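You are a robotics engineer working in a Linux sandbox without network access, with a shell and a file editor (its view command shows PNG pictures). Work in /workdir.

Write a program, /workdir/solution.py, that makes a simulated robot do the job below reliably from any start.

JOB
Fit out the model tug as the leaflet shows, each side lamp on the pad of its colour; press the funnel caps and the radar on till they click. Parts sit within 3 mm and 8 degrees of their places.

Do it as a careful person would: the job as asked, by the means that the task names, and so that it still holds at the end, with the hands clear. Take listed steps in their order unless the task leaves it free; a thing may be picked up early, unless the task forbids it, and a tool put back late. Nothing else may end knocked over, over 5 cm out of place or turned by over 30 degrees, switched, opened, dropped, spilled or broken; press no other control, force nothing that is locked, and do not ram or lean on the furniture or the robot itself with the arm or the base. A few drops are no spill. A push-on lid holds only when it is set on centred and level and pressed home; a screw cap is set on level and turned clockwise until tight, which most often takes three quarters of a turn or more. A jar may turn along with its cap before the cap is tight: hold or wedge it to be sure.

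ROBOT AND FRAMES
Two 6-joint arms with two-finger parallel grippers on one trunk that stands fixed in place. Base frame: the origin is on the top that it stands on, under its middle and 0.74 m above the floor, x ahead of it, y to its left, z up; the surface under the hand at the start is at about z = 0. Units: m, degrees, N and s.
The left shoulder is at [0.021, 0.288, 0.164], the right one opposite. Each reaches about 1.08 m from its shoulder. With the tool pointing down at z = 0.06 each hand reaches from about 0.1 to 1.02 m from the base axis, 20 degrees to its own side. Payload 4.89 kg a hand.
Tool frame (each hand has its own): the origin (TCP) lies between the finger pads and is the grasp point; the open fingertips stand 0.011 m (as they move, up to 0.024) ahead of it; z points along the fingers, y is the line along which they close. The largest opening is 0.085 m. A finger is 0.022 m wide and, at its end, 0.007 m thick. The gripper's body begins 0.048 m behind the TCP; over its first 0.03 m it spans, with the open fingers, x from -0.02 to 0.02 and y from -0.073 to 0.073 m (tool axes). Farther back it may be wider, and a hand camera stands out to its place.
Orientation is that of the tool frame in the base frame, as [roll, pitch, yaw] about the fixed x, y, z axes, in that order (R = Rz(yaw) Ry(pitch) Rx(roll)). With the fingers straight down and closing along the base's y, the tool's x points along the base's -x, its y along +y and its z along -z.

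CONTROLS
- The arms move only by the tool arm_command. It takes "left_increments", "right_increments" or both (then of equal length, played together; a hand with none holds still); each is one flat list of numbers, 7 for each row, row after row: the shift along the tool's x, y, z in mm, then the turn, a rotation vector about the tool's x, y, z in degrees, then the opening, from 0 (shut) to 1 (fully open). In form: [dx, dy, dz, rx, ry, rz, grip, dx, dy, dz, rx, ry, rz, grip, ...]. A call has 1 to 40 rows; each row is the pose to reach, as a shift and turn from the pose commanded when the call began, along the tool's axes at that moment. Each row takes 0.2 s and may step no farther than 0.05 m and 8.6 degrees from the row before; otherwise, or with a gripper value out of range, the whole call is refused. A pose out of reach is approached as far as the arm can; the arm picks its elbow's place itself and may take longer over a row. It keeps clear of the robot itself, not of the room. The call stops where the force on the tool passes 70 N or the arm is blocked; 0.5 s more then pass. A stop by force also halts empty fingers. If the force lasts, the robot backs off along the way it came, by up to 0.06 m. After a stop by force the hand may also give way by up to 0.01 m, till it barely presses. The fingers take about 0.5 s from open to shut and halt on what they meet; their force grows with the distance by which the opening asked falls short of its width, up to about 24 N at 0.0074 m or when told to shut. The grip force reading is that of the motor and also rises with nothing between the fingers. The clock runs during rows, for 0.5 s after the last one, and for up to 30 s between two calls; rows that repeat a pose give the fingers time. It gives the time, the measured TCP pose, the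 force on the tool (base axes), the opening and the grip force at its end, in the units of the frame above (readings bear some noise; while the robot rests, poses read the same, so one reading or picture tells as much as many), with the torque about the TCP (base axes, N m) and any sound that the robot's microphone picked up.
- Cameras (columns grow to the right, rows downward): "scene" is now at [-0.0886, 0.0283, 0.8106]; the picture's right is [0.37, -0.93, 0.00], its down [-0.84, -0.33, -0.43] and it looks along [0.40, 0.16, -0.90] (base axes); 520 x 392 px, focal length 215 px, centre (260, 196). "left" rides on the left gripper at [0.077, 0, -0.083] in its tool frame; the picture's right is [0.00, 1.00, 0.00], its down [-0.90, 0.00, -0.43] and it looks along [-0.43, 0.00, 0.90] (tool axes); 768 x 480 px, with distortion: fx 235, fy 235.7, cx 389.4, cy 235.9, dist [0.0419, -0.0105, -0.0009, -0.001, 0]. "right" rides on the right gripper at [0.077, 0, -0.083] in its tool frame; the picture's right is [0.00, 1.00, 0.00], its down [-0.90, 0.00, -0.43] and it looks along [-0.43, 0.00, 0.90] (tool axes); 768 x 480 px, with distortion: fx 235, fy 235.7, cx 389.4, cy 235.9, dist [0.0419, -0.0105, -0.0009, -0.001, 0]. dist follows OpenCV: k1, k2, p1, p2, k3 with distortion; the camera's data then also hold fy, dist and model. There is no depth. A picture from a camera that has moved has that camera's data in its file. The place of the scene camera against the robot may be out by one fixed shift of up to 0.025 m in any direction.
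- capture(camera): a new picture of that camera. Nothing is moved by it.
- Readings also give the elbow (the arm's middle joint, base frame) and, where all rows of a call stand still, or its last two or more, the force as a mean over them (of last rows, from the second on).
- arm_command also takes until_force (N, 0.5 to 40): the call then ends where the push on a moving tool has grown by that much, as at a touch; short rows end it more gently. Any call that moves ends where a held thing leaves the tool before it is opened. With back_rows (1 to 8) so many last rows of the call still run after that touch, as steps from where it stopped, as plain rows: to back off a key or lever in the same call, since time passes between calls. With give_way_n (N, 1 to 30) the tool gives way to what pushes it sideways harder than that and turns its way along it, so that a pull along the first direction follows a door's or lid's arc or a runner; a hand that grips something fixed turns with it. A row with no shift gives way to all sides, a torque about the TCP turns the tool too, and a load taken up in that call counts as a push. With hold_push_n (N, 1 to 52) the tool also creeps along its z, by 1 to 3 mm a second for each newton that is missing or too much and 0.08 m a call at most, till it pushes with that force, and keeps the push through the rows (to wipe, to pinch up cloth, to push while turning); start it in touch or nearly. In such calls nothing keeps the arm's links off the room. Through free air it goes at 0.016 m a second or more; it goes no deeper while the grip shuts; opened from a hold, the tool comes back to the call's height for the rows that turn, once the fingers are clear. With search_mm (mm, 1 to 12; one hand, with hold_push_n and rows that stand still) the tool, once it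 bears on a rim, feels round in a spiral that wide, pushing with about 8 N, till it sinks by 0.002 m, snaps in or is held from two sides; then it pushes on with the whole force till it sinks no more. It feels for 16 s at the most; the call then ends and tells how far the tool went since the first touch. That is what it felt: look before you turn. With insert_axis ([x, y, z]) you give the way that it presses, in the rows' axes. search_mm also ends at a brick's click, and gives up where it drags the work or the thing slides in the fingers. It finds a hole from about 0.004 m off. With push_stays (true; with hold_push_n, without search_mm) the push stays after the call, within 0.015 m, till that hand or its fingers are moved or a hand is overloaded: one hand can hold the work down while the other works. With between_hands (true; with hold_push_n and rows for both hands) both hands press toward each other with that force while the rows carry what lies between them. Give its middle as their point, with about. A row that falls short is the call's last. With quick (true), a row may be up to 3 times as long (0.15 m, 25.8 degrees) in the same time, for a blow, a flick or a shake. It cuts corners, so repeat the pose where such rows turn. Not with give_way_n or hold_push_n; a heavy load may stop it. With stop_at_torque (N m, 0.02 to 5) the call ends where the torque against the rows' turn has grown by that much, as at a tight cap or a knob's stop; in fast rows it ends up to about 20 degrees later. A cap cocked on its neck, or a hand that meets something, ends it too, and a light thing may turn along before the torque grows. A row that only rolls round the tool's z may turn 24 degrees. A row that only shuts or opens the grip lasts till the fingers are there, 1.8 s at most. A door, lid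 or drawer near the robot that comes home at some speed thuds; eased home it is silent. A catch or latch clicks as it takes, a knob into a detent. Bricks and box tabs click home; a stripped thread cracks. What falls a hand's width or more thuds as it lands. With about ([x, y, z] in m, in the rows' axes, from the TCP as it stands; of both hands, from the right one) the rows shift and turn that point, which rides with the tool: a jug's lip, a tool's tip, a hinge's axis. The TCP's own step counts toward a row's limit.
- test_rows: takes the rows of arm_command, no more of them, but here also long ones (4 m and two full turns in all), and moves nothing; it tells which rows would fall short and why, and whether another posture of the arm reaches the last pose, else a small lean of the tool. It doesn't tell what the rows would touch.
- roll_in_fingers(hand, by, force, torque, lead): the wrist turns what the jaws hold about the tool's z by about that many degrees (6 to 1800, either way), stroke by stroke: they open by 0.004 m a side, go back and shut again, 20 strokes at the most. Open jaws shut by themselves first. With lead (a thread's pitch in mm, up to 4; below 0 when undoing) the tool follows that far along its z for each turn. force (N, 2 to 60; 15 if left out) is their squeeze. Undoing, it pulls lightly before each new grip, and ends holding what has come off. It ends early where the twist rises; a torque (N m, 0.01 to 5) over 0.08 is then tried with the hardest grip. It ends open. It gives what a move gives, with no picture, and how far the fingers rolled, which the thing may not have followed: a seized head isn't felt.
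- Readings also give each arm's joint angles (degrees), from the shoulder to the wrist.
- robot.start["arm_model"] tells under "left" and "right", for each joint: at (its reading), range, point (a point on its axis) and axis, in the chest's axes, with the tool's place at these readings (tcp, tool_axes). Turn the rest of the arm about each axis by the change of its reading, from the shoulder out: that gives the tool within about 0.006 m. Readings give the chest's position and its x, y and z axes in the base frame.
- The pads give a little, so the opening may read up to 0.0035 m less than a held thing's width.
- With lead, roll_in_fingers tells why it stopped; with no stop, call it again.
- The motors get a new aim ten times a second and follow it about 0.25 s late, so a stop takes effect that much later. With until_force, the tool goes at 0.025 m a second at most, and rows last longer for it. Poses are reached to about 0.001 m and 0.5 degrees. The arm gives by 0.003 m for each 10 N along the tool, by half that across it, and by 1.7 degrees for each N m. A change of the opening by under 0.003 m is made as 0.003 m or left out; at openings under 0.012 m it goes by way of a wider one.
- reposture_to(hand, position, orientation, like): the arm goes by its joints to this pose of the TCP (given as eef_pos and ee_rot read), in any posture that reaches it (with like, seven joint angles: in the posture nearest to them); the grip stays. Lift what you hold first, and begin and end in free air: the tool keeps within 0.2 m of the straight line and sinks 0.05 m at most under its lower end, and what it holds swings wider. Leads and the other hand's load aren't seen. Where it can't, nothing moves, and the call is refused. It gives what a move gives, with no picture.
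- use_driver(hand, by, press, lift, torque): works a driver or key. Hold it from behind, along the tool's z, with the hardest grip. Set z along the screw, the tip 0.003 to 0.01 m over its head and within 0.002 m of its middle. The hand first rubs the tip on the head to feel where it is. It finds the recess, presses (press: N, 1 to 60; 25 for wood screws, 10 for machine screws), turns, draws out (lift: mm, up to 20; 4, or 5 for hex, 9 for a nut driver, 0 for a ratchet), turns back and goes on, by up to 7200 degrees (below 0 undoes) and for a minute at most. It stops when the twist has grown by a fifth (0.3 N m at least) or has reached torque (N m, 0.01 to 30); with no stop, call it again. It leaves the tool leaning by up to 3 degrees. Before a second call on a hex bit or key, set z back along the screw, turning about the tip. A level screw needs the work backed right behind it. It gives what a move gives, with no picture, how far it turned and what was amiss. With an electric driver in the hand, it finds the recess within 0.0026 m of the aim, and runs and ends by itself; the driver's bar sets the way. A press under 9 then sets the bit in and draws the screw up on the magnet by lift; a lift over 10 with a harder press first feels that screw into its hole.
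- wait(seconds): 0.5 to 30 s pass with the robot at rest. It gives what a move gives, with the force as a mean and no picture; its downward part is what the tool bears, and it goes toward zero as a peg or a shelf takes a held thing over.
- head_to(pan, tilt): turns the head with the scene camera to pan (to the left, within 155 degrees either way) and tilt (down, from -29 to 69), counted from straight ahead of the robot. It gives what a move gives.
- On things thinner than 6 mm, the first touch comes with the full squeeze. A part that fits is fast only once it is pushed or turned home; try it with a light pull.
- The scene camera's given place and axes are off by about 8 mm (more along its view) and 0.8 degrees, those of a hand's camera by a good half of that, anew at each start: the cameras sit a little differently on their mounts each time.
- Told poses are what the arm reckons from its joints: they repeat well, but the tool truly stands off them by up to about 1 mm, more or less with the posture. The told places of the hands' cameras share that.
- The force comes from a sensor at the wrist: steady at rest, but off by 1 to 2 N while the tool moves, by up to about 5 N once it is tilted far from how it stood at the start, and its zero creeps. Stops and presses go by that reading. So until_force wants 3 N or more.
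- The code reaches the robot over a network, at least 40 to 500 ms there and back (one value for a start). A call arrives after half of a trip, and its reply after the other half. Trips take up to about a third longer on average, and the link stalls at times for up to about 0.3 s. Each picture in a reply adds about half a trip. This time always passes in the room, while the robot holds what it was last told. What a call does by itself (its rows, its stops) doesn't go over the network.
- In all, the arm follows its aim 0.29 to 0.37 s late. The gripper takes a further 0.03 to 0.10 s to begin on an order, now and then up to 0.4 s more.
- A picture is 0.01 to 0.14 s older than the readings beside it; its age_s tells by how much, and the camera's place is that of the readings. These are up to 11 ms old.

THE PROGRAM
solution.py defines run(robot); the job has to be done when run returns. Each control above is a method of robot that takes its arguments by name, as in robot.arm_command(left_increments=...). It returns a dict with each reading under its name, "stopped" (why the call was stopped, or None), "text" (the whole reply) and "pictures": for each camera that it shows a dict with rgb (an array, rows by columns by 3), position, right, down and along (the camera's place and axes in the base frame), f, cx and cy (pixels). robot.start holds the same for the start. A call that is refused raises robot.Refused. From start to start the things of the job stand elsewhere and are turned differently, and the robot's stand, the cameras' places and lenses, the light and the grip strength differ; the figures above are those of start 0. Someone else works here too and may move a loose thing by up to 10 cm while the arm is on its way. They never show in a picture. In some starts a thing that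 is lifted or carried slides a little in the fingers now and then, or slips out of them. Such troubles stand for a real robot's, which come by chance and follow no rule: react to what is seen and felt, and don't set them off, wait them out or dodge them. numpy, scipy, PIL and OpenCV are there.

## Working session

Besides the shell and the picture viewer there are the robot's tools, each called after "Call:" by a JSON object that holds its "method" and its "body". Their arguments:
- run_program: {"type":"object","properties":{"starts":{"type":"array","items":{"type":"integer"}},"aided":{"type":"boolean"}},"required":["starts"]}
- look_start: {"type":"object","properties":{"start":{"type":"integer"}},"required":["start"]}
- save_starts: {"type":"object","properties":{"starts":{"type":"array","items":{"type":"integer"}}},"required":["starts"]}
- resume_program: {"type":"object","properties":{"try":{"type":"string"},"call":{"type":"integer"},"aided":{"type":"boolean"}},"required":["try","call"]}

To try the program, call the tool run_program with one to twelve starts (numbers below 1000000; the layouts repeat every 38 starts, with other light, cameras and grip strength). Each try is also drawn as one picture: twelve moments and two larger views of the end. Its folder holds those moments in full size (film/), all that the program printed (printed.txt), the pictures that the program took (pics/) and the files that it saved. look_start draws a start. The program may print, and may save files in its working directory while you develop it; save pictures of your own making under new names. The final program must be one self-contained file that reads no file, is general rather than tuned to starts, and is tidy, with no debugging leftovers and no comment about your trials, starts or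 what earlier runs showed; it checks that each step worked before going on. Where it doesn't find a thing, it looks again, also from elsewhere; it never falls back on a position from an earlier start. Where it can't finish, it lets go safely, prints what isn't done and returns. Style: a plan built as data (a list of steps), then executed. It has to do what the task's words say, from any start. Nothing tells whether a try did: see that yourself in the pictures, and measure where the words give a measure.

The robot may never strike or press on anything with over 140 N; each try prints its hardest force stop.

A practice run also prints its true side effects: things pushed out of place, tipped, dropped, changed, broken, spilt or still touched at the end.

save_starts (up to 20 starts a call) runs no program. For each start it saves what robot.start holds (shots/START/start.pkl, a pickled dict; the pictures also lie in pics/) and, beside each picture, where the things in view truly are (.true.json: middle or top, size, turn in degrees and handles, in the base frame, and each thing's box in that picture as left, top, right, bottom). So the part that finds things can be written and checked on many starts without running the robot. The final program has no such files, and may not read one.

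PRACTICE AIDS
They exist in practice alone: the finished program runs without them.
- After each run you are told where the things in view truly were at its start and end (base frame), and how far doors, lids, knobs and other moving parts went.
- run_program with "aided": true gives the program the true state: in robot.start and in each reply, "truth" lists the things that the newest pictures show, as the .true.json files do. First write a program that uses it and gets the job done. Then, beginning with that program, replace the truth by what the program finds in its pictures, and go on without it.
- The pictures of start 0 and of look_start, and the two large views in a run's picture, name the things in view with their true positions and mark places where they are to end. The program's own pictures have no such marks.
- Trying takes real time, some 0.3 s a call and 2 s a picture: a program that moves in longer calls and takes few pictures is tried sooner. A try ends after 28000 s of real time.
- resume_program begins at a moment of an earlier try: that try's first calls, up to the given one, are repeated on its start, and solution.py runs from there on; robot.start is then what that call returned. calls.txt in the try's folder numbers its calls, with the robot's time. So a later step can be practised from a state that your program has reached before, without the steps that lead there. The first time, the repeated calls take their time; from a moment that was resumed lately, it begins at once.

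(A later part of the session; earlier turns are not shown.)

Call:
{"method": "run_program", "body": {"starts": [314,315,316,317,318,319,320,321,322,323,324,325]}}

```text
start 314: the program ran to its end; ended at 1134 s after 541 calls; force stops 0; side effects: none; picture: runs/033_start314/film.png
truly, at the start (base frame, m): tug hull middle [0.192, 0.014, 0.044], turned -118.0 degrees; deckhouse middle [0.19, 0.273, 0.026], turned -96.0 degrees; wheelhouse middle [0.39, 0.147, 0.027], turned 90.0 degrees; funnel middle [0.151, -0.201, 0.024], turned -100.0 degrees; funnel middle [0.213, -0.267, 0.032], turned 127.0 degrees; wheelhouse roof middle [0.477, 0.384, 0.018], turned -115.0 degrees; mast middle [0.365, 0.052, 0.039], turned 5.0 degrees; searchlight middle [0.284, -0.278, 0.021], turned -155.0 degrees; red side lamp middle [0.484, -0.233, 0.01], turned -138.0 degrees; green side lamp middle [0.374, -0.285, 0.018], turned 64.0 degrees; towing winch middle [0.308, 0.377, 0.024], turned 80.0 degrees; work boat middle [0.355, 0.295, 0.017], turned -145.0 degrees; capstan middle [0.277, -0.324, 0.021], turned -65.0 degrees; bollard middle [0.328, -0.328, 0.018], turned 91.0 degrees; bollard middle [0.398, -0.044, 0.018], turned -102.0 degrees; bollard middle [0.433, -0.183, 0.018], turned -21.0 degrees
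truly, at the end (base frame, m): tug hull middle [0.191, 0.014, 0.044], turned -118.0 degrees; deckhouse middle [0.178, -0.005, 0.09], turned -118.0 degrees; wheelhouse middle [0.162, -0.032, 0.117], turned -118.0 degrees; funnel middle [0.18, 0.035, 0.124], turned -168.0 degrees; funnel middle [0.206, 0.021, 0.125], turned 122.0 degrees; wheelhouse roof middle [0.161, -0.032, 0.139], turned -118.0 degrees; mast middle [0.169, -0.015, 0.172], turned -44.0 degrees; searchlight middle [0.15, -0.05, 0.153], turned -118.0 degrees; red side lamp middle [0.179, -0.041, 0.151], turned -150.0 degrees; green side lamp middle [0.142, -0.021, 0.149], turned 79.0 degrees; towing winch middle [0.219, 0.072, 0.09], turned 62.0 degrees; work boat middle [0.241, 0.113, 0.085], turned 62.0 degrees; capstan middle [0.123, -0.109, 0.08], turned 18.0 degrees; bollard middle [0.277, 0.134, 0.088], turned 159.0 degrees; bollard middle [0.114, -0.069, 0.077], turned -87.0 degrees; bollard middle [0.239, 0.155, 0.086], turned 30.0 degrees
bollard: the bollard does not show where it was
The tug is fitted out.

start 315: the program ran to its end; ended at 1492 s after 641 calls; force stops 0; side effects: none; picture: runs/033_start315/film.png
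truly, at the start (base frame, m): tug hull middle [0.215, 0.055, 0.046], turned -90.0 degrees; deckhouse middle [0.4, 0.437, 0.027], turned -88.0 degrees; wheelhouse middle [0.302, 0.407, 0.027], turned 89.0 degrees; funnel middle [0.072, -0.072, 0.024], turned 44.0 degrees; wheelhouse roof middle [0.229, 0.285, 0.019], turned -121.0 degrees; mast middle [0.301, -0.101, 0.039], turned -52.0 degrees; red side lamp middle [0.362, 0.055, 0.018], turned -112.0 degrees; green side lamp middle [0.437, -0.105, 0.01], turned 178.0 degrees; towing winch middle [0.409, 0.163, 0.024], turned 137.0 degrees; work boat middle [0.159, 0.358, 0.017], turned 2.0 degrees; capstan middle [0.36, -0.348, 0.01], turned 155.0 degrees; bollard middle [0.455, -0.204, 0.01], turned 176.0 degrees; bollard middle [0.327, -0.192, 0.018], turned 83.0 degrees; bollard middle [0.345, -0.117, 0.018], turned 138.0 degrees; bollard middle [0.346, 0.132, 0.018], turned -66.0 degrees; funnel cap middle [0.228, -0.247, 0.016], turned -74.0 degrees
truly, at the end (base frame, m): tug hull middle [0.215, 0.055, 0.046], turned -90.0 degrees; deckhouse middle [0.215, 0.033, 0.093], turned -90.0 degrees; wheelhouse middle [0.215, 0.004, 0.121], turned -90.0 degrees; funnel middle [0.23, 0.071, 0.126], turned 96.0 degrees; funnel middle [0.2, 0.071, 0.126], turned -131.0 degrees; wheelhouse roof middle [0.215, 0.003, 0.143], turned -90.0 degrees; mast middle [0.216, 0.023, 0.175], turned -99.0 degrees; searchlight middle [0.215, -0.017, 0.157], turned -89.0 degrees; red side lamp middle [0.236, 0.004, 0.154], turned -136.0 degrees; green side lamp middle [0.195, 0.004, 0.154], turned -9.0 degrees; towing winch middle [0.215, 0.121, 0.09], turned 90.0 degrees; work boat middle [0.215, 0.167, 0.083], turned 90.0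 degrees; capstan middle [0.215, -0.085, 0.087], turned 142.0 degrees; bollard middle [0.237, 0.203, 0.084], turned -137.0 degrees; bollard middle [0.193, 0.203, 0.084], turned 127.0 degrees; bollard middle [0.242, -0.053, 0.084], turned 174.0 degrees
work boat: the arm fell short
work boat: the arm fell short
green lamp: the fingers met something on the way to the green lamp
mast: the part slipped out of the fingers
The tug is fitted out.

start 316: the program ran to its end; ended at 1227 s after 584 calls; force stops 0; side effects: none; picture: runs/033_start316/film.png
truly, at the start (base frame, m): tug hull middle [0.215, 0.005, 0.046], turned -90.0 degrees; deckhouse middle [0.135, 0.283, 0.026], turned 36.0 degrees; wheelhouse middle [0.357, 0.209, 0.027], turned -21.0 degrees; funnel middle [0.102, -0.091, 0.024], turned -167.0 degrees; funnel middle [0.416, -0.38, 0.032], turned 28.0 degrees; wheelhouse roof middle [0.28, 0.249, 0.019], turned -90.0 degrees; mast middle [0.347, -0.006, 0.039], turned 0.0 degrees; searchlight middle [0.357, -0.364, 0.021], turned -79.0 degrees; red side lamp middle [0.334, -0.314, 0.018], turned -64.0 degrees; green side lamp middle [0.402, -0.268, 0.018], turned 44.0 degrees; towing winch middle [0.434, 0.299, 0.022], turned -165.0 degrees; work boat middle [0.286, 0.334, 0.017], turned 46.0 degrees; capstan middle [0.121, -0.27, 0.01], turned -83.0 degrees; bollard middle [0.388, -0.316, 0.018], turned 47.0 degrees; bollard middle [0.432, -0.309, 0.01], turned -41.0 degrees; bollard middle [0.262, -0.206, 0.018], turned 49.0 degrees
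truly, at the end (base frame, m): tug hull middle [0.215, 0.005, 0.046], turned -90.0 degrees; deckhouse middle [0.215, -0.017, 0.093], turned -90.0 degrees; wheelhouse middle [0.215, -0.047, 0.121], turned -90.0 degrees; funnel middle [0.2, 0.02, 0.126], turned 145.0 degrees; funnel middle [0.23, 0.021, 0.126], turned 108.0 degrees; wheelhouse roof middle [0.214, -0.047, 0.143], turned -90.0 degrees; mast middle [0.214, -0.027, 0.175], turned -10.0 degrees; searchlight middle [0.214, -0.067, 0.157], turned -90.0 degrees; red side lamp middle [0.235, -0.046, 0.154], turned 16.0 degrees; green side lamp middle [0.193, -0.046, 0.154], turned 84.0 degrees; towing winch middle [0.215, 0.071, 0.09], turned -90.0 degrees; work boat middle [0.215, 0.117, 0.083], turned -90.0 degrees; capstan middle [0.215, -0.135, 0.087], turned 13.0 degrees; bollard middle [0.237, 0.153, 0.084], turned 116.0 degrees; bollard middle [0.242, -0.103, 0.084], turned 56.0 degrees; bollard middle [0.188, -0.103, 0.084], turned 97.0 degrees
The tug is fitted out.

start 317: the program ran to its end; ended at 1413 s after 652 calls; force stops 0; side effects: none; picture: runs/033_start317/film.png
truly, at the start (base frame, m): tug hull middle [0.265, 0.105, 0.046], turned -90.0 degrees; deckhouse middle [0.183, 0.423, 0.025], turned 68.0 degrees; wheelhouse middle [0.33, 0.414, 0.027], turned -33.0 degrees; funnel middle [0.289, -0.316, 0.011], turned 1.0 degrees; wheelhouse roof middle [0.38, 0.257, 0.019], turned 54.0 degrees; mast middle [0.51, -0.125, 0.009], turned 79.0 degrees; red side lamp middle [0.373, -0.124, 0.018], turned -35.0 degrees; towing winch middle [0.408, 0.492, 0.024], turned -156.0 degrees; work boat middle [0.481, 0.438, 0.016], turned -61.0 degrees; capstan middle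 [0.263, -0.106, 0.021], turned 75.0 degrees; bollard middle [0.347, 0.153, 0.018], turned 172.0 degrees; bollard middle [0.482, -0.087, 0.01], turned 41.0 degrees; bollard middle [0.388, -0.064, 0.018], turned 81.0 degrees; bollard middle [0.484, 0.11, 0.01], turned 104.0 degrees; funnel cap middle [0.281, -0.239, 0.016], turned 113.0 degrees; funnel cap middle [0.345, -0.273, 0.016], turned -5.0 degrees
truly, at the end (base frame, m): tug hull middle [0.265, 0.105, 0.046], turned -90.0 degrees; deckhouse middle [0.265, 0.083, 0.093], turned -90.0 degrees; funnel middle [0.28, 0.121, 0.126], turned -165.0 degrees; funnel middle [0.25, 0.121, 0.126], turned 89.0 degrees; wheelhouse roof middle [0.265, 0.053, 0.143], turned -90.0 degrees; mast middle [0.265, 0.073, 0.175], turned -83.0 degrees; searchlight middle [0.265, 0.034, 0.157], turned -91.0 degrees; red side lamp middle [0.286, 0.055, 0.154], turned -53.0 degrees; green side lamp middle [0.244, 0.054, 0.154], turned 29.0 degrees; towing winch middle [0.265, 0.171, 0.09], turned 89.0 degrees; work boat middle [0.265, 0.217, 0.083], turned -90.0 degrees; capstan middle [0.265, -0.035, 0.087], turned 37.0 degrees; bollard middle [0.238, -0.003, 0.084], turned -143.0 degrees; bollard middle [0.287, 0.253, 0.084], turned 155.0 degrees; bollard middle [0.243, 0.253, 0.084], turned 165.0 degrees; bollard middle [0.292, -0.003, 0.084], turned 114.0 degrees
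bollard: the fingers did not close on the bollard as they should
The tug is fitted out.

start 318: the program ran to its end; ended at 1090 s after 517 calls; force stops 0; side effects: none; picture: runs/033_start318/film.png
truly, at the start (base frame, m): tug hull middle [0.265, -0.045, 0.046], turned -90.0 degrees; deckhouse middle [0.182, 0.31, 0.025], turned 13.0 degrees; wheelhouse middle [0.439, 0.224, 0.027], turned 55.0 degrees; funnel middle [0.149, -0.232, 0.024], turned 162.0 degrees; funnel middle [0.409, -0.422, 0.032], turned -167.0 degrees; wheelhouse roof middle [0.33, 0.233, 0.019], turned -44.0 degrees; mast middle [0.422, -0.36, 0.039], turned 7.0 degrees; searchlight middle [0.23, -0.434, 0.021], turned -131.0 degrees; red side lamp middle [0.402, -0.124, 0.018], turned -74.0 degrees; green side lamp middle [0.371, -0.223, 0.018], turned -54.0 degrees; towing winch middle [0.366, 0.316, 0.024], turned -122.0 degrees; work boat middle [0.404, 0.104, 0.017], turned -152.0 degrees; capstan middle [0.278, -0.392, 0.021], turned -176.0 degrees; bollard middle [0.425, -0.056, 0.018], turned 162.0 degrees; bollard middle [0.341, -0.386, 0.018], turned 144.0 degrees; bollard middle [0.437, -0.236, 0.018], turned -102.0 degrees
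truly, at the end (base frame, m): tug hull middle [0.265, -0.045, 0.046], turned -90.0 degrees; deckhouse middle [0.265, -0.067, 0.093], turned -90.0 degrees; funnel middle [0.25, -0.029, 0.126], turned 106.0 degrees; funnel middle [0.28, -0.029, 0.126], turned -71.0 degrees; wheelhouse roof middle [0.266, -0.097, 0.143], turned -90.0 degrees; mast middle [0.266, -0.077, 0.175], turned -13.0 degrees; searchlight middle [0.266, -0.117, 0.157], turned -91.0 degrees; red side lamp middle [0.287, -0.096, 0.154], turned -13.0 degrees; green side lamp middle [0.245, -0.097, 0.154], turned -11.0 degrees; towing winch middle [0.265, 0.021, 0.09], turned -90.0 degrees; work boat middle [0.265, 0.067, 0.083], turned 90.0 degrees; capstan middle [0.265, -0.185, 0.087], turned -155.0 degrees; bollard middle [0.238, -0.153, 0.084], turned 168.0 degrees; bollard middle [0.287, 0.103, 0.084], turned -130.0 degrees; bollard middle [0.292, -0.153, 0.084], turned -83.0 degrees; bollard middle [0.243, 0.103, 0.084], turned 8.0 degrees
The tug is fitted out.

start 319: the program ran to its end; ended at 1207 s after 577 calls; force stops 0; side effects: none; picture: runs/033_start319/film.png
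truly, at the start (base frame, m): tug hull middle [0.199, 0.119, 0.046], turned -69.0 degrees; deckhouse middle [0.437, 0.383, 0.027], turned 1.0 degrees; wheelhouse middle [0.419, 0.207, 0.027], turned 68.0 degrees; funnel middle [0.161, -0.128, 0.011], turned 90.0 degrees; funnel middle [0.295, -0.279, 0.032], turned 88.0 degrees; wheelhouse roof middle [0.33, 0.349, 0.019], turned -90.0 degrees; mast middle [0.451, 0.103, 0.039], turned 97.0 degrees; searchlight middle [0.217, -0.226, 0.021], turned 176.0 degrees; red side lamp middle [0.47, -0.213, 0.018], turned -39.0 degrees; green side lamp middle [0.392, -0.121, 0.018], turned -2.0 degrees; towing winch middle [0.409, 0.473, 0.024], turned 30.0 degrees; work boat middle [0.409, 0.289, 0.017], turned 149.0 degrees; capstan middle [0.276, -0.11, 0.021], turned 12.0 degrees; bollard middle [0.407, 0.125, 0.018], turned 108.0 degrees; bollard middle [0.367, -0.052, 0.018], turned 161.0 degrees; bollard middle [0.362, -0.181, 0.018], turned -179.0 degrees
truly, at the end (base frame, m): tug hull middle [0.199, 0.119, 0.046], turned -69.0 degrees; deckhouse middle [0.201, 0.099, 0.093], turned -69.0 degrees; wheelhouse middle [0.209, 0.071, 0.122], turned -69.0 degrees; funnel middle [0.17, 0.129, 0.123], turned 23.0 degrees; funnel middle [0.198, 0.139, 0.126], turned 152.0 degrees; wheelhouse roof middle [0.207, 0.071, 0.144], turned -70.0 degrees; mast middle [0.196, 0.09, 0.176], turned 164.0 degrees; searchlight middle [0.212, 0.052, 0.159], turned -70.0 degrees; red side lamp middle [0.224, 0.079, 0.157], turned 17.0 degrees; green side lamp middle [0.185, 0.065, 0.153], turned -25.0 degrees; towing winch middle [0.17, 0.18, 0.088], turned 111.0 degrees; work boat middle [0.153, 0.223, 0.079], turned 111.0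 degrees; capstan middle [0.245, -0.011, 0.091], turned 8.0 degrees; bollard middle [0.209, 0.009, 0.085], turned 155.0 degrees; bollard middle [0.259, 0.028, 0.09], turned -178.0 degrees; bollard middle [0.161, 0.265, 0.081], turned -94.0 degrees
radar: the part slipped out of the fingers
The tug is fitted out.

start 320: the program ran to its end; ended at 1177 s after 574 calls; force stops 0; side effects: none; picture: runs/033_start320/film.png
truly, at the start (base frame, m): tug hull middle [0.242, 0.074, 0.046], turned -70.0 degrees; deckhouse middle [0.24, 0.35, 0.027], turned -90.0 degrees; funnel middle [0.111, -0.148, 0.024], turned -64.0 degrees; funnel middle [0.262, -0.207, 0.032], turned 73.0 degrees; wheelhouse roof middle [0.433, 0.15, 0.019], turned 154.0 degrees; mast middle [0.442, -0.021, 0.039], turned 103.0 degrees; searchlight middle [0.272, -0.134, 0.021], turned -30.0 degrees; red side lamp middle [0.343, -0.15, 0.018], turned 8.0 degrees; green side lamp middle [0.473, -0.249, 0.018], turned -41.0 degrees; towing winch middle [0.442, 0.227, 0.024], turned -56.0 degrees; work boat middle [0.347, 0.397, 0.017], turned -22.0 degrees; bollard middle [0.402, 0.084, 0.018], turned 15.0 degrees; bollard middle [0.494, 0.052, 0.007], turned 75.0 degrees; bollard middle [0.438, -0.287, 0.018], turned -49.0 degrees; bollard middle [0.452, -0.161, 0.018], turned -15.0 degrees; funnel cap middle [0.352, -0.325, 0.016], turned -25.0 degrees
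truly, at the end (base frame, m): tug hull middle [0.242, 0.074, 0.046], turned -70.0 degrees; deckhouse middle [0.25, 0.053, 0.093], turned -70.0 degrees; wheelhouse middle [0.26, 0.026, 0.121], turned -70.0 degrees; funnel middle [0.223, 0.084, 0.126], turned -83.0 degrees; funnel middle [0.251, 0.094, 0.126], turned 108.0 degrees; wheelhouse roof middle [0.261, 0.025, 0.143], turned -70.0 degrees; mast middle [0.254, 0.044, 0.175], turned 177.0 degrees; searchlight middle [0.268, 0.007, 0.157], turned -70.0 degrees; red side lamp middle [0.28, 0.034, 0.154], turned 20.0 degrees; green side lamp middle [0.241, 0.019, 0.154], turned -44.0 degrees; towing winch middle [0.219, 0.136, 0.09], turned -70.0 degrees; work boat middle [0.204, 0.179, 0.083], turned -70.0 degrees; capstan middle [0.291, -0.057, 0.087], turned -178.0 degrees; bollard middle [0.305, -0.018, 0.084], turned 10.0 degrees; bollard middle [0.254, -0.037, 0.084], turned 140.0 degrees; bollard middle [0.212, 0.221, 0.084], turned 19.0 degrees
The tug is fitted out.

start 321: the program ran to its end; ended at 1379 s after 601 calls; force stops 0; side effects: none; picture: runs/033_start321/film.png
truly, at the start (base frame, m): tug hull middle [0.232, -0.039, 0.046], turned 89.0 degrees; deckhouse middle [0.213, 0.312, 0.027], turned 19.0 degrees; wheelhouse middle [0.375, 0.085, 0.027], turned 3.0 degrees; funnel middle [0.208, -0.249, 0.032], turned -147.0 degrees; funnel middle [0.344, -0.409, 0.032], turned 58.0 degrees; wheelhouse roof middle [0.247, 0.205, 0.019], turned -102.0 degrees; mast middle [0.37, -0.267, 0.039], turned -136.0 degrees; searchlight middle [0.175, -0.387, 0.007], turned -87.0 degrees; red side lamp middle [0.307, -0.361, 0.018], turned 27.0 degrees; green side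 lamp middle [0.505, -0.292, 0.01], turned -113.0 degrees; towing winch middle [0.338, 0.358, 0.02], turned 90.0 degrees; work boat middle [0.445, 0.087, 0.017], turned -35.0 degrees; capstan middle [0.227, -0.397, 0.021], turned -90.0 degrees; bollard middle [0.429, -0.401, 0.018], turned -66.0 degrees; bollard middle [0.499, -0.398, 0.01], turned 154.0 degrees; bollard middle [0.465, -0.34, 0.018], turned -156.0 degrees
truly, at the end (base frame, m): tug hull middle [0.232, -0.039, 0.046], turned 89.0 degrees; deckhouse middle [0.232, -0.017, 0.093], turned 89.0 degrees; funnel middle [0.247, -0.056, 0.126], turned 158.0 degrees; funnel middle [0.217, -0.055, 0.126], turned 118.0 degrees; wheelhouse roof middle [0.233, 0.013, 0.143], turned 89.0 degrees; mast middle [0.233, -0.007, 0.175], turned -57.0 degrees; searchlight middle [0.233, 0.032, 0.157], turned 88.0 degrees; red side lamp middle [0.212, 0.012, 0.154], turned 131.0 degrees; green side lamp middle [0.254, 0.011, 0.154], turned -143.0 degrees; towing winch middle [0.231, -0.105, 0.09], turned 89.0 degrees; work boat middle [0.23, -0.151, 0.083], turned -91.0 degrees; capstan middle [0.235, 0.101, 0.087], turned 156.0 degrees; bollard middle [0.207, -0.187, 0.084], turned -20.0 degrees; bollard middle [0.251, -0.188, 0.084], turned -160.0 degrees; bollard middle [0.207, 0.069, 0.084], turned -87.0 degrees; bollard middle [0.261, 0.068, 0.084], turned 4.0 degrees
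capstan: the capstan does not show where it was
winch: the part slipped out of the fingers
searchlight: the fingers did not close on the searchlight as they should
The tug is fitted out.

start 322: the program ran to its end; ended at 1264 s after 590 calls; force stops 0; side effects: none; picture: runs/033_start322/film.png
truly, at the start (base frame, m): tug hull middle [0.265, 0.055, 0.046], turned -90.0 degrees; deckhouse middle [0.213, 0.304, 0.027], turned -87.0 degrees; wheelhouse middle [0.325, 0.369, 0.027], turned -70.0 degrees; funnel middle [0.109, -0.11, 0.024], turned 179.0 degrees; wheelhouse roof middle [0.421, 0.158, 0.019], turned 130.0 degrees; mast middle [0.506, -0.262, 0.031], turned 62.0 degrees; searchlight middle [0.283, -0.14, 0.021], turned -167.0 degrees; red side lamp middle [0.328, -0.216, 0.018], turned -2.0 degrees; green side lamp middle [0.467, -0.276, 0.018], turned -108.0 degrees; towing winch middle [0.449, 0.232, 0.024], turned 85.0 degrees; work boat middle [0.387, 0.455, 0.015], turned 129.0 degrees; bollard middle [0.428, -0.292, 0.018], turned 23.0 degrees; bollard middle [0.395, -0.029, 0.018], turned -20.0 degrees; bollard middle [0.354, 0.016, 0.018], turned -166.0 degrees; bollard middle [0.343, -0.274, 0.018], turned 33.0 degrees; funnel cap middle [0.252, -0.192, 0.016], turned 48.0 degrees
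truly, at the end (base frame, m): tug hull middle [0.265, 0.055, 0.046], turned -90.0 degrees; deckhouse middle [0.265, 0.033, 0.093], turned -90.0 degrees; funnel middle [0.28, 0.071, 0.126], turned -138.0 degrees; funnel middle [0.25, 0.072, 0.126], turned -93.0 degrees; wheelhouse roof middle [0.265, 0.003, 0.143], turned -90.0 degrees; mast middle [0.265, 0.024, 0.175], turned 147.0 degrees; searchlight middle [0.265, -0.016, 0.157], turned -91.0 degrees; red side lamp middle [0.286, 0.004, 0.154], turned -6.0 degrees; green side lamp middle [0.244, 0.004, 0.154], turned -121.0 degrees; towing winch middle [0.265, 0.121, 0.09], turned 90.0 degrees; work boat middle [0.265, 0.167, 0.083], turned 90.0 degrees; capstan middle [0.265, -0.085, 0.087], turned -6.0 degrees; bollard middle [0.287, 0.203, 0.084], turned 82.0 degrees; bollard middle [0.292, -0.053, 0.084], turned -16.0 degrees; bollard middle [0.238, -0.053, 0.084], turned -135.0 degrees; bollard middle [0.243, 0.203, 0.084], turned 93.0 degrees
work boat: the part slipped out of the fingers
wheelhouse: the part slipped out of the fingers
The tug is fitted out.

start 323: the program ran to its end; ended at 1146 s after 548 calls; force stops 0; side effects: none; picture: runs/033_start323/film.png
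truly, at the start (base frame, m): tug hull middle [0.215, 0.02, 0.044], turned 89.0 degrees; deckhouse middle [0.309, 0.34, 0.027], turned -174.0 degrees; wheelhouse middle [0.447, 0.212, 0.027], turned -47.0 degrees; funnel middle [0.1, -0.203, 0.024], turned -57.0 degrees; funnel middle [0.293, -0.279, 0.032], turned 173.0 degrees; wheelhouse roof middle [0.187, 0.347, 0.017], turned -163.0 degrees; mast middle [0.452, -0.009, 0.039], turned 80.0 degrees; searchlight middle [0.289, -0.228, 0.021], turned 37.0 degrees; red side lamp middle [0.363, -0.143, 0.018], turned 95.0 degrees; green side lamp middle [0.431, -0.26, 0.018], turned -58.0 degrees; towing winch middle [0.486, 0.34, 0.022], turned 72.0 degrees; work boat middle [0.358, 0.252, 0.017], turned 17.0 degrees; capstan middle [0.232, -0.29, 0.021], turned 32.0 degrees; bollard middle [0.376, 0.05, 0.018], turned -117.0 degrees; bollard middle [0.372, -0.186, 0.018], turned -169.0 degrees; bollard middle [0.384, -0.237, 0.018], turned 61.0 degrees
truly, at the end (base frame, m): tug hull middle [0.215, 0.02, 0.044], turned 89.0 degrees; deckhouse middle [0.213, 0.043, 0.091], turned 89.0 degrees; funnel middle [0.196, 0.005, 0.124], turned -28.0 degrees; funnel middle [0.226, 0.004, 0.125], turned -140.0 degrees; wheelhouse roof middle [0.212, 0.072, 0.141], turned 90.0 degrees; mast middle [0.211, 0.052, 0.174], turned 136.0 degrees; searchlight middle [0.212, 0.092, 0.156], turned 90.0 degrees; red side lamp middle [0.191, 0.071, 0.152], turned 91.0 degrees; towing winch middle [0.212, -0.046, 0.089], turned -92.0 degrees; work boat middle [0.212, -0.092, 0.082], turned -91.0 degrees; capstan middle [0.216, 0.16, 0.085], turned 17.0 degrees; bollard middle [0.242, 0.128, 0.084], turned -95.0 degrees; bollard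 middle [0.232, -0.128, 0.084], turned -142.0 degrees; bollard middle [0.189, -0.127, 0.082], turned 101.0 degrees; bollard middle [0.188, 0.129, 0.082], turned 0.0 degrees; funnel cap middle [0.225, 0.004, 0.15], turned -110.0 degrees
capstan: the capstan does not show where it was
The tug is fitted out.

start 324: the program ran to its end; ended at 1173 s after 562 calls; force stops 0; side effects: none; picture: runs/033_start324/film.png
truly, at the start (base frame, m): tug hull middle [0.265, 0.105, 0.046], turned -90.0 degrees; deckhouse middle [0.213, 0.497, 0.026], turned 68.0 degrees; wheelhouse middle [0.341, 0.481, 0.027], turned -54.0 degrees; funnel middle [0.122, -0.055, 0.024], turned -171.0 degrees; funnel middle [0.199, -0.19, 0.032], turned -42.0 degrees; wheelhouse roof middle [0.302, 0.377, 0.019], turned -2.0 degrees; mast middle [0.349, 0.153, 0.039], turned 75.0 degrees; red side lamp middle [0.347, -0.048, 0.018], turned 80.0 degrees; green side lamp middle [0.448, -0.195, 0.018], turned -40.0 degrees; towing winch middle [0.482, 0.436, 0.023], turned 37.0 degrees; work boat middle [0.421, 0.262, 0.017], turned 176.0 degrees; capstan middle [0.421, -0.26, 0.021], turned 31.0 degrees; bollard middle [0.384, -0.219, 0.018], turned -75.0 degrees; bollard middle [0.492, -0.136, 0.007], turned -106.0 degrees; bollard middle [0.365, -0.169, 0.018], turned 48.0 degrees; bollard middle [0.501, -0.172, 0.01], turned 18.0 degrees
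truly, at the end (base frame, m): tug hull middle [0.265, 0.105, 0.046], turned -90.0 degrees; deckhouse middle [0.265, 0.083, 0.093], turned -90.0 degrees; wheelhouse middle [0.265, 0.053, 0.121], turned -90.0 degrees; funnel middle [0.25, 0.121, 0.126], turned 105.0 degrees; funnel middle [0.28, 0.121, 0.126], turned -20.0 degrees; wheelhouse roof middle [0.265, 0.052, 0.143], turned -90.0 degrees; mast middle [0.265, 0.072, 0.175], turned 177.0 degrees; searchlight middle [0.265, 0.032, 0.157], turned -90.0 degrees; red side lamp middle [0.286, 0.053, 0.154], turned 118.0 degrees; green side lamp middle [0.244, 0.053, 0.154], turned -14.0 degrees; towing winch middle [0.265, 0.171, 0.09], turned -90.0 degrees; work boat middle [0.265, 0.217, 0.083], turned 90.0 degrees; capstan middle [0.265, -0.035, 0.087], turned 43.0 degrees; bollard middle [0.287, 0.253, 0.084], turned -28.0 degrees; bollard middle [0.238, -0.003, 0.084], turned 104.0 degrees; bollard middle [0.292, -0.003, 0.084], turned 71.0 degrees
The tug is fitted out.

start 325: the program ran to its end; ended at 1745 s after 716 calls; force stops 0; side effects: none; picture: runs/033_start325/film.png
truly, at the start (base frame, m): tug hull middle [0.258, 0.044, 0.046], turned -64.0 degrees; deckhouse middle [0.241, 0.405, 0.025], turned 102.0 degrees; wheelhouse middle [0.273, 0.292, 0.027], turned 93.0 degrees; funnel middle [0.205, -0.219, 0.032], turned -116.0 degrees; funnel middle [0.454, -0.36, 0.032], turned -87.0 degrees; wheelhouse roof middle [0.461, 0.365, 0.019], turned -53.0 degrees; mast middle [0.42, 0.015, 0.039], turned 73.0 degrees; red side lamp middle [0.457, -0.08, 0.018], turned -143.0 degrees; green side lamp middle [0.485, -0.257, 0.01], turned -159.0 degrees; towing winch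 middle [0.377, 0.41, 0.02], turned -97.0 degrees; work boat middle [0.459, 0.206, 0.017], turned 61.0 degrees; bollard middle [0.458, 0.047, 0.018], turned -123.0 degrees; bollard middle [0.451, -0.293, 0.018], turned 143.0 degrees; bollard middle [0.374, -0.184, 0.018], turned 36.0 degrees; bollard middle [0.444, -0.252, 0.018], turned 44.0 degrees; funnel cap middle [0.315, -0.4, 0.011], turned -175.0 degrees
truly, at the end (base frame, m): tug hull middle [0.258, 0.039, 0.046], turned -66.0 degrees; deckhouse middle [0.241, 0.406, 0.025], turned 102.0 degrees; wheelhouse middle [0.273, 0.292, 0.027], turned 93.0 degrees; funnel middle [0.205, -0.219, 0.032], turned -116.0 degrees; funnel middle [0.454, -0.36, 0.032], turned -87.0 degrees; wheelhouse roof middle [0.462, 0.365, 0.019], turned -53.0 degrees; mast middle [0.42, 0.015, 0.039], turned 73.0 degrees; searchlight middle [0.242, -0.355, 0.021], turned 169.0 degrees; red side lamp middle [0.457, -0.08, 0.018], turned -143.0 degrees; towing winch middle [0.377, 0.41, 0.02], turned -95.0 degrees; work boat middle [0.459, 0.206, 0.017], turned 61.0 degrees; capstan middle [0.115, 0.349, 0.01], turned 33.0 degrees; bollard middle [0.23, 0.178, 0.084], turned -109.0 degrees; bollard middle [0.276, -0.071, 0.084], turned -144.0 degrees; bollard middle [0.184, 0.156, 0.084], turned 105.0 degrees; bollard middle [0.32, -0.061, 0.084], turned 71.0 degrees
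bollard: the bollard has shifted in the fingers
bollard: the bollard has shifted in the fingers
The bollard does not sit as it should.
bollard: the fingers met something on the way to the bollard
bollard: the fingers met something on the way to the bollard
The capstan does not sit as it should.
capstan: the arm fell short
capstan: the arm fell short
capstan: there is no way to take the capstan
capstan: the arm fell short
capstan: the arm fell short
capstan: the arm fell short
capstan: the arm fell short
capstan: there is no way to take the capstan
capstan: the arm fell short
The bollard does not sit as it should.
The bollard does not sit as it should.
bollard: the fingers did not close on the bollard as they should
bollard: the bollard does not show where it was
bollard: the fingers did not close on the bollard as they should
bollard: the fingers did not close on the bollard as they should
bollard: the fingers met something on the way to the bollard
bollard: the fingers did not close on the bollard as they should
bollard: the bollard does not go onto its peg
bollard: the bollard does not go onto its peg
Not done: bollard, bollard, capstan, work boat, winch, deckhouse, funnel, funnel, wheelhouse, funnel cap, funnel cap, roof, searchlight, green lamp, red lamp, mast, radar
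```

```bash
cd /workdir; sed -n 1,135p runs/033_start325/log.txt | cut -c1-175
```

```text
6 13s room 0.14 0.23 0.23
45 88s room 0.14 0.23 0.24
45 88s room 0.22 0.41 0.13
45 88s survey 103.22 missing [] hull [243.2 79.4 43.0] 114.02 2.84 
45 88s STEP 0 bollard cpu 103.22 MB 248
45 88s move bollard final right at [ 451. -293.   18.] w16 tilt0 lean0>3 sure=True cost0.0
48 123s confirm 1.22 1.29 [0.2 -0.1 -0.0 0.0 -0.0 0.0]
50 128s at grasp [-0.1 -0.3 -0.0 0.1 -0.0 -0.1] [0.6 -0.8 0.0]
51 130s width 15.40 15.80 [0.6 -0.8 0.3]
52 130s settled 0 [0.2 0.0 -0.0] [0.1 0.2 0.0]
55 137s held 0.28 0.28 [0.0 -0.1 -0.2 -0.1 -0.1 -0.0]
55 137s hull 0.14 [-0.5 -1.6 -0.1 -0.2 0.1 0.4]
57 140s held 0.26 0.26 [0.1 -0.1 -0.1 -0.1 -0.0 -0.0]
57 140s hull 0.13 [-0.0 0.1 0.1 0.2 -0.1 0.0]
58 142s lined up [-0.3 -0.1 12.2]
59 144s lowered [-0.4 -0.2 9.2]
61 145s held 0.25 0.25 [0.1 -0.0 -0.2 0.2 0.3 -0.0]
61 145s hull 0.13 [0.1 0.2 -0.0 0.1 -0.1 0.1]
62 148s lined up [0.5 0.6 12.1]
64 151s lowered [0.0 -0.0 9.7]
65 160s REPLY stopped in row 2 (right hand): it sank and bears again, or is held from two sides; the commanded pose is now the measured one ['the right tool went since the fir
65 160s searched [-1.0 3.0 0.5] ['stopped in row 2 (right hand): it sank and bears again, or is held from two sides; the commanded pose is now the measured one']
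68 163s hull 0.12 [-0.5 0.1 0.1 -0.3 0.1 0.2]
68 163s sits bollard 0.86 0.16 [-0.3 1.5 -0.7 -0.2 -0.1 -0.3] []
75 180s FIND HULL 0.20 [-4.7 4.3 4.4 2.9 -1.9 -0.6]
75 180s hull 0.13 [-0.0 0.2 0.0 0.2 -0.0 0.2]
75 180s STEP 1 bollard cpu 120.34 MB 248
75 180s move bollard final right at [ 444. -252.   18.] w16 tilt0 lean0>1 sure=True cost0.0
79 193s confirm 1.36 1.28 [0.1 0.1 -0.0 -0.0 -0.0 0.1]
81 199s at grasp [0.3 -0.5 0.9 -0.1 -0.2 -0.1] [0.1 -0.7 1.0]
82 200s width 15.70 15.80 [-0.1 -0.8 1.5]
83 200s settled 0 [0.4 -0.0 0.0] [0.2 0.8 0.0]
86 206s SLID 0.14 0.31 [-0.1 -0.1 -1.5 0.5 -1.0 -0.0]
86 206s hull 0.10 [0.7 0.9 -0.3 0.1 -0.1 -0.1]
88 209s held 0.26 0.25 [0.1 0.1 -0.1 -0.3 0.2 0.0]
88 209s hull 0.10 [-0.4 -0.2 -0.4 -0.1 0.2 -0.2]
89 211s lined up [-0.5 0.3 11.8]
91 216s lowered [-0.6 0.9 2.5]
92 218s pushed [-0.8 1.0 2.4]
95 221s hull 0.11 [-0.0 -1.3 -0.2 -0.0 0.1 0.2]
95 221s sits bollard 1.04 0.39 [-1.5 0.5 -0.3 0.2 -0.6 0.1] []
95 221s STEP 2 bollard cpu 121.52 MB 248
95 221s move bollard final right at [ 374. -184.   18.] w16 tilt0 lean0>1 sure=True cost0.0
97 225s confirm 1.43 1.14 [0.1 -0.2 0.0 -0.0 -0.0 -0.0]
100 231s at grasp [-0.8 -1.4 -0.0 0.4 -0.0 -0.3] [0.0 -0.4 0.7]
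101 233s width 15.70 15.80 [0.0 -0.9 0.6]
102 233s settled 0 [0.2 -0.1 -0.0] [0.2 0.6 -0.0]
106 241s held 0.21 0.16 [0.1 -0.0 0.0 -0.1 0.5 0.0]
106 241s hull 0.11 [-0.2 1.4 -0.4 0.1 -0.0 0.8]
108 244s held 0.17 0.17 [0.0 0.0 -0.1 -0.0 -0.0 0.0]
108 244s hull 0.12 [-0.6 0.2 -0.4 0.2 0.1 0.8]
109 246s lined up [1.0 -0.3 12.1]
111 252s lowered [0.1 0.9 -3.3]
113 254s held 0.16 0.15 [0.1 -0.1 -0.3 -0.1 0.3 0.0]
113 254s hull 0.15 [-0.0 0.0 0.1 0.0 0.2 0.1]
113 254s TROUBLE the bollard has shifted in the fingers
117 261s held 0.33 0.35 [-0.1 0.1 0.0 -0.1 0.3 -0.0]
121 271s move bollard final right at [458.  47.  18.] w16 tilt0 lean0>1 sure=True cost0.0
123 274s confirm 1.29 1.15 [-0.3 0.0 -0.0 0.0 -0.0 0.2]
125 279s at grasp [-0.0 -0.4 -0.3 0.1 -0.4 0.3] [0.0 -0.9 1.0]
126 280s width 15.70 15.80 [0.6 -1.0 1.6]
127 280s settled 0 [-0.2 0.0 -0.0] [0.1 -0.2 -0.0]
130 287s held 0.23 0.24 [-0.1 0.1 -0.1 0.3 0.1 -0.0]
130 287s hull 0.16 [0.1 0.2 -0.1 0.1 0.0 -0.2]
132 289s held 0.16 0.16 [-0.1 0.0 -0.3 0.1 -0.6 -0.0]
132 289s hull 0.15 [0.2 -0.0 0.1 0.0 0.1 0.0]
133 292s lined up [0.2 0.1 11.4]
134 296s lowered [0.2 -0.8 -2.9]
136 298s held 0.15 0.14 [-0.1 0.0 -0.3 0.1 -0.5 -0.0]
136 298s hull 0.15 [0.0 0.0 -0.1 0.0 0.0 0.0]
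136 298s TROUBLE the bollard has shifted in the fingers
140 305s held 0.31 0.33 [0.1 0.1 -0.1 0.4 -0.9 -0.0]
144 314s move bollard final right at [375. 125.  18.] w16 tilt0 lean0>1 sure=False cost0.0
151 332s inspect bollard 1.24 0.45 [-0.3 -0.2 0.5 -0.0 0.5 87.0] 0.41
151 332s move bollard final right at [375. 125.  19.] w16 tilt0 lean0>1 sure=True cost0.0
155 342s confirm 1.37 1.24 [0.0 -0.3 -0.7 -0.4 -0.1 -0.0]
157 347s at grasp [0.3 -0.1 0.5 0.1 -0.2 0.3] [-0.6 -0.7 1.1]
158 349s width 15.70 15.80 [-0.2 -0.7 1.1]
159 349s settled 0 [-0.3 -0.1 -0.1] [0.3 0.4 -0.0]
162 354s held 0.20 0.11 [0.0 0.0 -1.1 -5.6 -1.4 -0.0]
162 354s hull 0.16 [0.2 -0.3 0.1 -0.0 0.1 -0.1]
164 357s held 0.12 0.08 [0.1 0.0 -2.1 8.5 2.3 0.0]
164 357s hull 0.16 [-0.1 0.4 -0.0 0.1 0.1 -0.1]
165 359s lined up [0.1 -0.3 11.1]
166 364s lowered [0.7 0.7 -2.5]
169 368s hull 0.14 [-0.4 -0.2 0.1 0.1 -0.0 -0.2]
169 368s sits bollard 0.89 0.26 [-0.8 -0.4 0.2 -0.3 0.2 -0.2] []
169 368s STEP 3 bollard cpu 127.81 MB 248
169 368s move bollard final right at [335. 204.  18.] w16 tilt0 lean0>1 sure=False cost0.0
176 386s inspect bollard 1.30 0.46 [0.7 0.1 0.6 -0.4 -0.1 -142.7] 0.15
176 386s move bollard final right at [335. 203.  19.] w16 tilt0 lean0>1 sure=True cost0.0
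180 395s confirm 1.34 1.30 [0.2 -0.2 -0.8 -0.0 -0.2 -0.0]
182 400s at grasp [-1.0 0.1 0.4 -0.1 0.1 -0.2] [-0.1 -1.2 1.0]
183 402s width 15.70 15.80 [0.2 -1.1 0.5]
184 402s settled 0 [-0.3 -0.1 -0.1] [0.1 0.9 0.0]
187 407s held 0.23 0.26 [-0.1 -0.0 0.2 -0.3 -0.1 -0.0]
187 407s hull 0.15 [-0.5 -0.5 -0.4 -0.1 -0.1 -0.2]
189 409s held 0.20 0.25 [0.1 -0.1 0.2 -0.9 -1.0 -0.0]
189 409s hull 0.14 [0.3 -0.1 -0.1 0.2 -0.0 0.1]
190 412s lined up [0.5 -0.5 12.1]
192 416s lowered [0.5 -0.8 5.4]
194 417s held 0.19 0.25 [0.1 -0.1 0.2 -0.9 -1.0 -0.0]
194 417s hull 0.15 [-0.2 0.3 0.2 0.2 0.1 0.0]
195 420s lined up [0.5 0.5 11.7]
197 424s lowered [-0.3 -0.1 5.4]
198 430s REPLY stopped in row 2 (right hand): it sank and bears again, or is held from two sides; the commanded pose is now the measured one ['the right tool went since the fi
198 430s searched [-2.3 -4.6 0.6] ['stopped in row 2 (right hand): it sank and bears again, or is held from two sides; the commanded pose is now the measured one']
201 434s hull 0.14 [0.1 0.7 -0.0 0.1 0.1 -0.1]
201 434s sits bollard 0.11 0.06 [0.6 -0.3 0.5 -0.0 0.0 -0.0] []
207 445s HULL wide 0.10 [0.1 -0.5 0.3 -0.2 0.0 -0.1]
207 445s sits bollard 0.20 0.06 [-0.6 -0.4 -0.7 0.3 0.0 -0.1] []
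213 458s inspect bollard 0.96 0.34 [-2.8 -5.5 1.2 -1.7 -1.8 -40.8] 1.12
219 470s FIND HULL 0.18 [-3.9 1.5 -0.0 2.3 -0.3 0.2]
219 470s hull 0.12 [0.2 0.0 0.2 0.1 -0.1 0.2]
219 470s move bollard final right at [229. 179.  85.] w16 tilt1 lean1>4 sure=True cost0.0
222 478s confirm 0.96 0.96 [-0.0 -0.0 0.0 0.0 0.2 0.2]
224 483s TROUBLE the fingers met something on the way to the bollard
225 486s move bollard final right at [229. 179.  85.] w16 tilt1 lean1>4 sure=False cost0.0
232 502s inspect bollard 0.96 0.31 [0.0 0.0 0.1 0.4 -0.1 6.9] 0.89
232 502s move bollard final right at [229. 179.  85.] w16 tilt1 lean1>4 sure=True cost0.0
236 511s confirm 1.01 0.96 [0.0 0.0 -0.0 -0.3 -0.2 0.2]
238 516s TROUBLE the fingers met something on the way to the bollard
239 518s move bollard final right at [229. 179.  85.] w16 tilt1 lean1>4 sure=False cost0.0
246 534s inspect bollard 1.01 0.31 [0.2 0.0 -0.1 0.2 -0.0 112.4] 0.93
246 534s move bollard final right at [229. 179.  85.] w16 tilt1 lean1>4 sure=True cost0.0
249 540s confirm 0.93 1.01 [0.0 -0.1 -0.1 -0.2 -0.0 -0.4]
252 547s at grasp [-0.3 1.1 -1.3 -0.0 -0.2 0.3] [-0.9 1.4 5.1]
253 549s width 15.70 15.80 [-3.6 4.7 11.2]
254 549s settled 0 [-0.4 -0.1 -0.1] [0.0 0.3 0.0]
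257 553s held 0.14 0.16 [-0.2 -0.0 -0.3 1.1 -0.9 0.0]
257 553s hull 0.13 [-0.1 -0.9 -0.2 -0.1 -0.1 -0.1]
259 556s held 0.17 0.17 [-0.2 -0.1 -0.2 0.3 0.1 0.0]
259 556s hull 0.13 [-0.5 0.1 0.3 -0.2 0.2 -0.1]
260 558s lined up [-0.5 -0.3 12.1]
262 563s lowered [0.4 -0.2 2.3]
```

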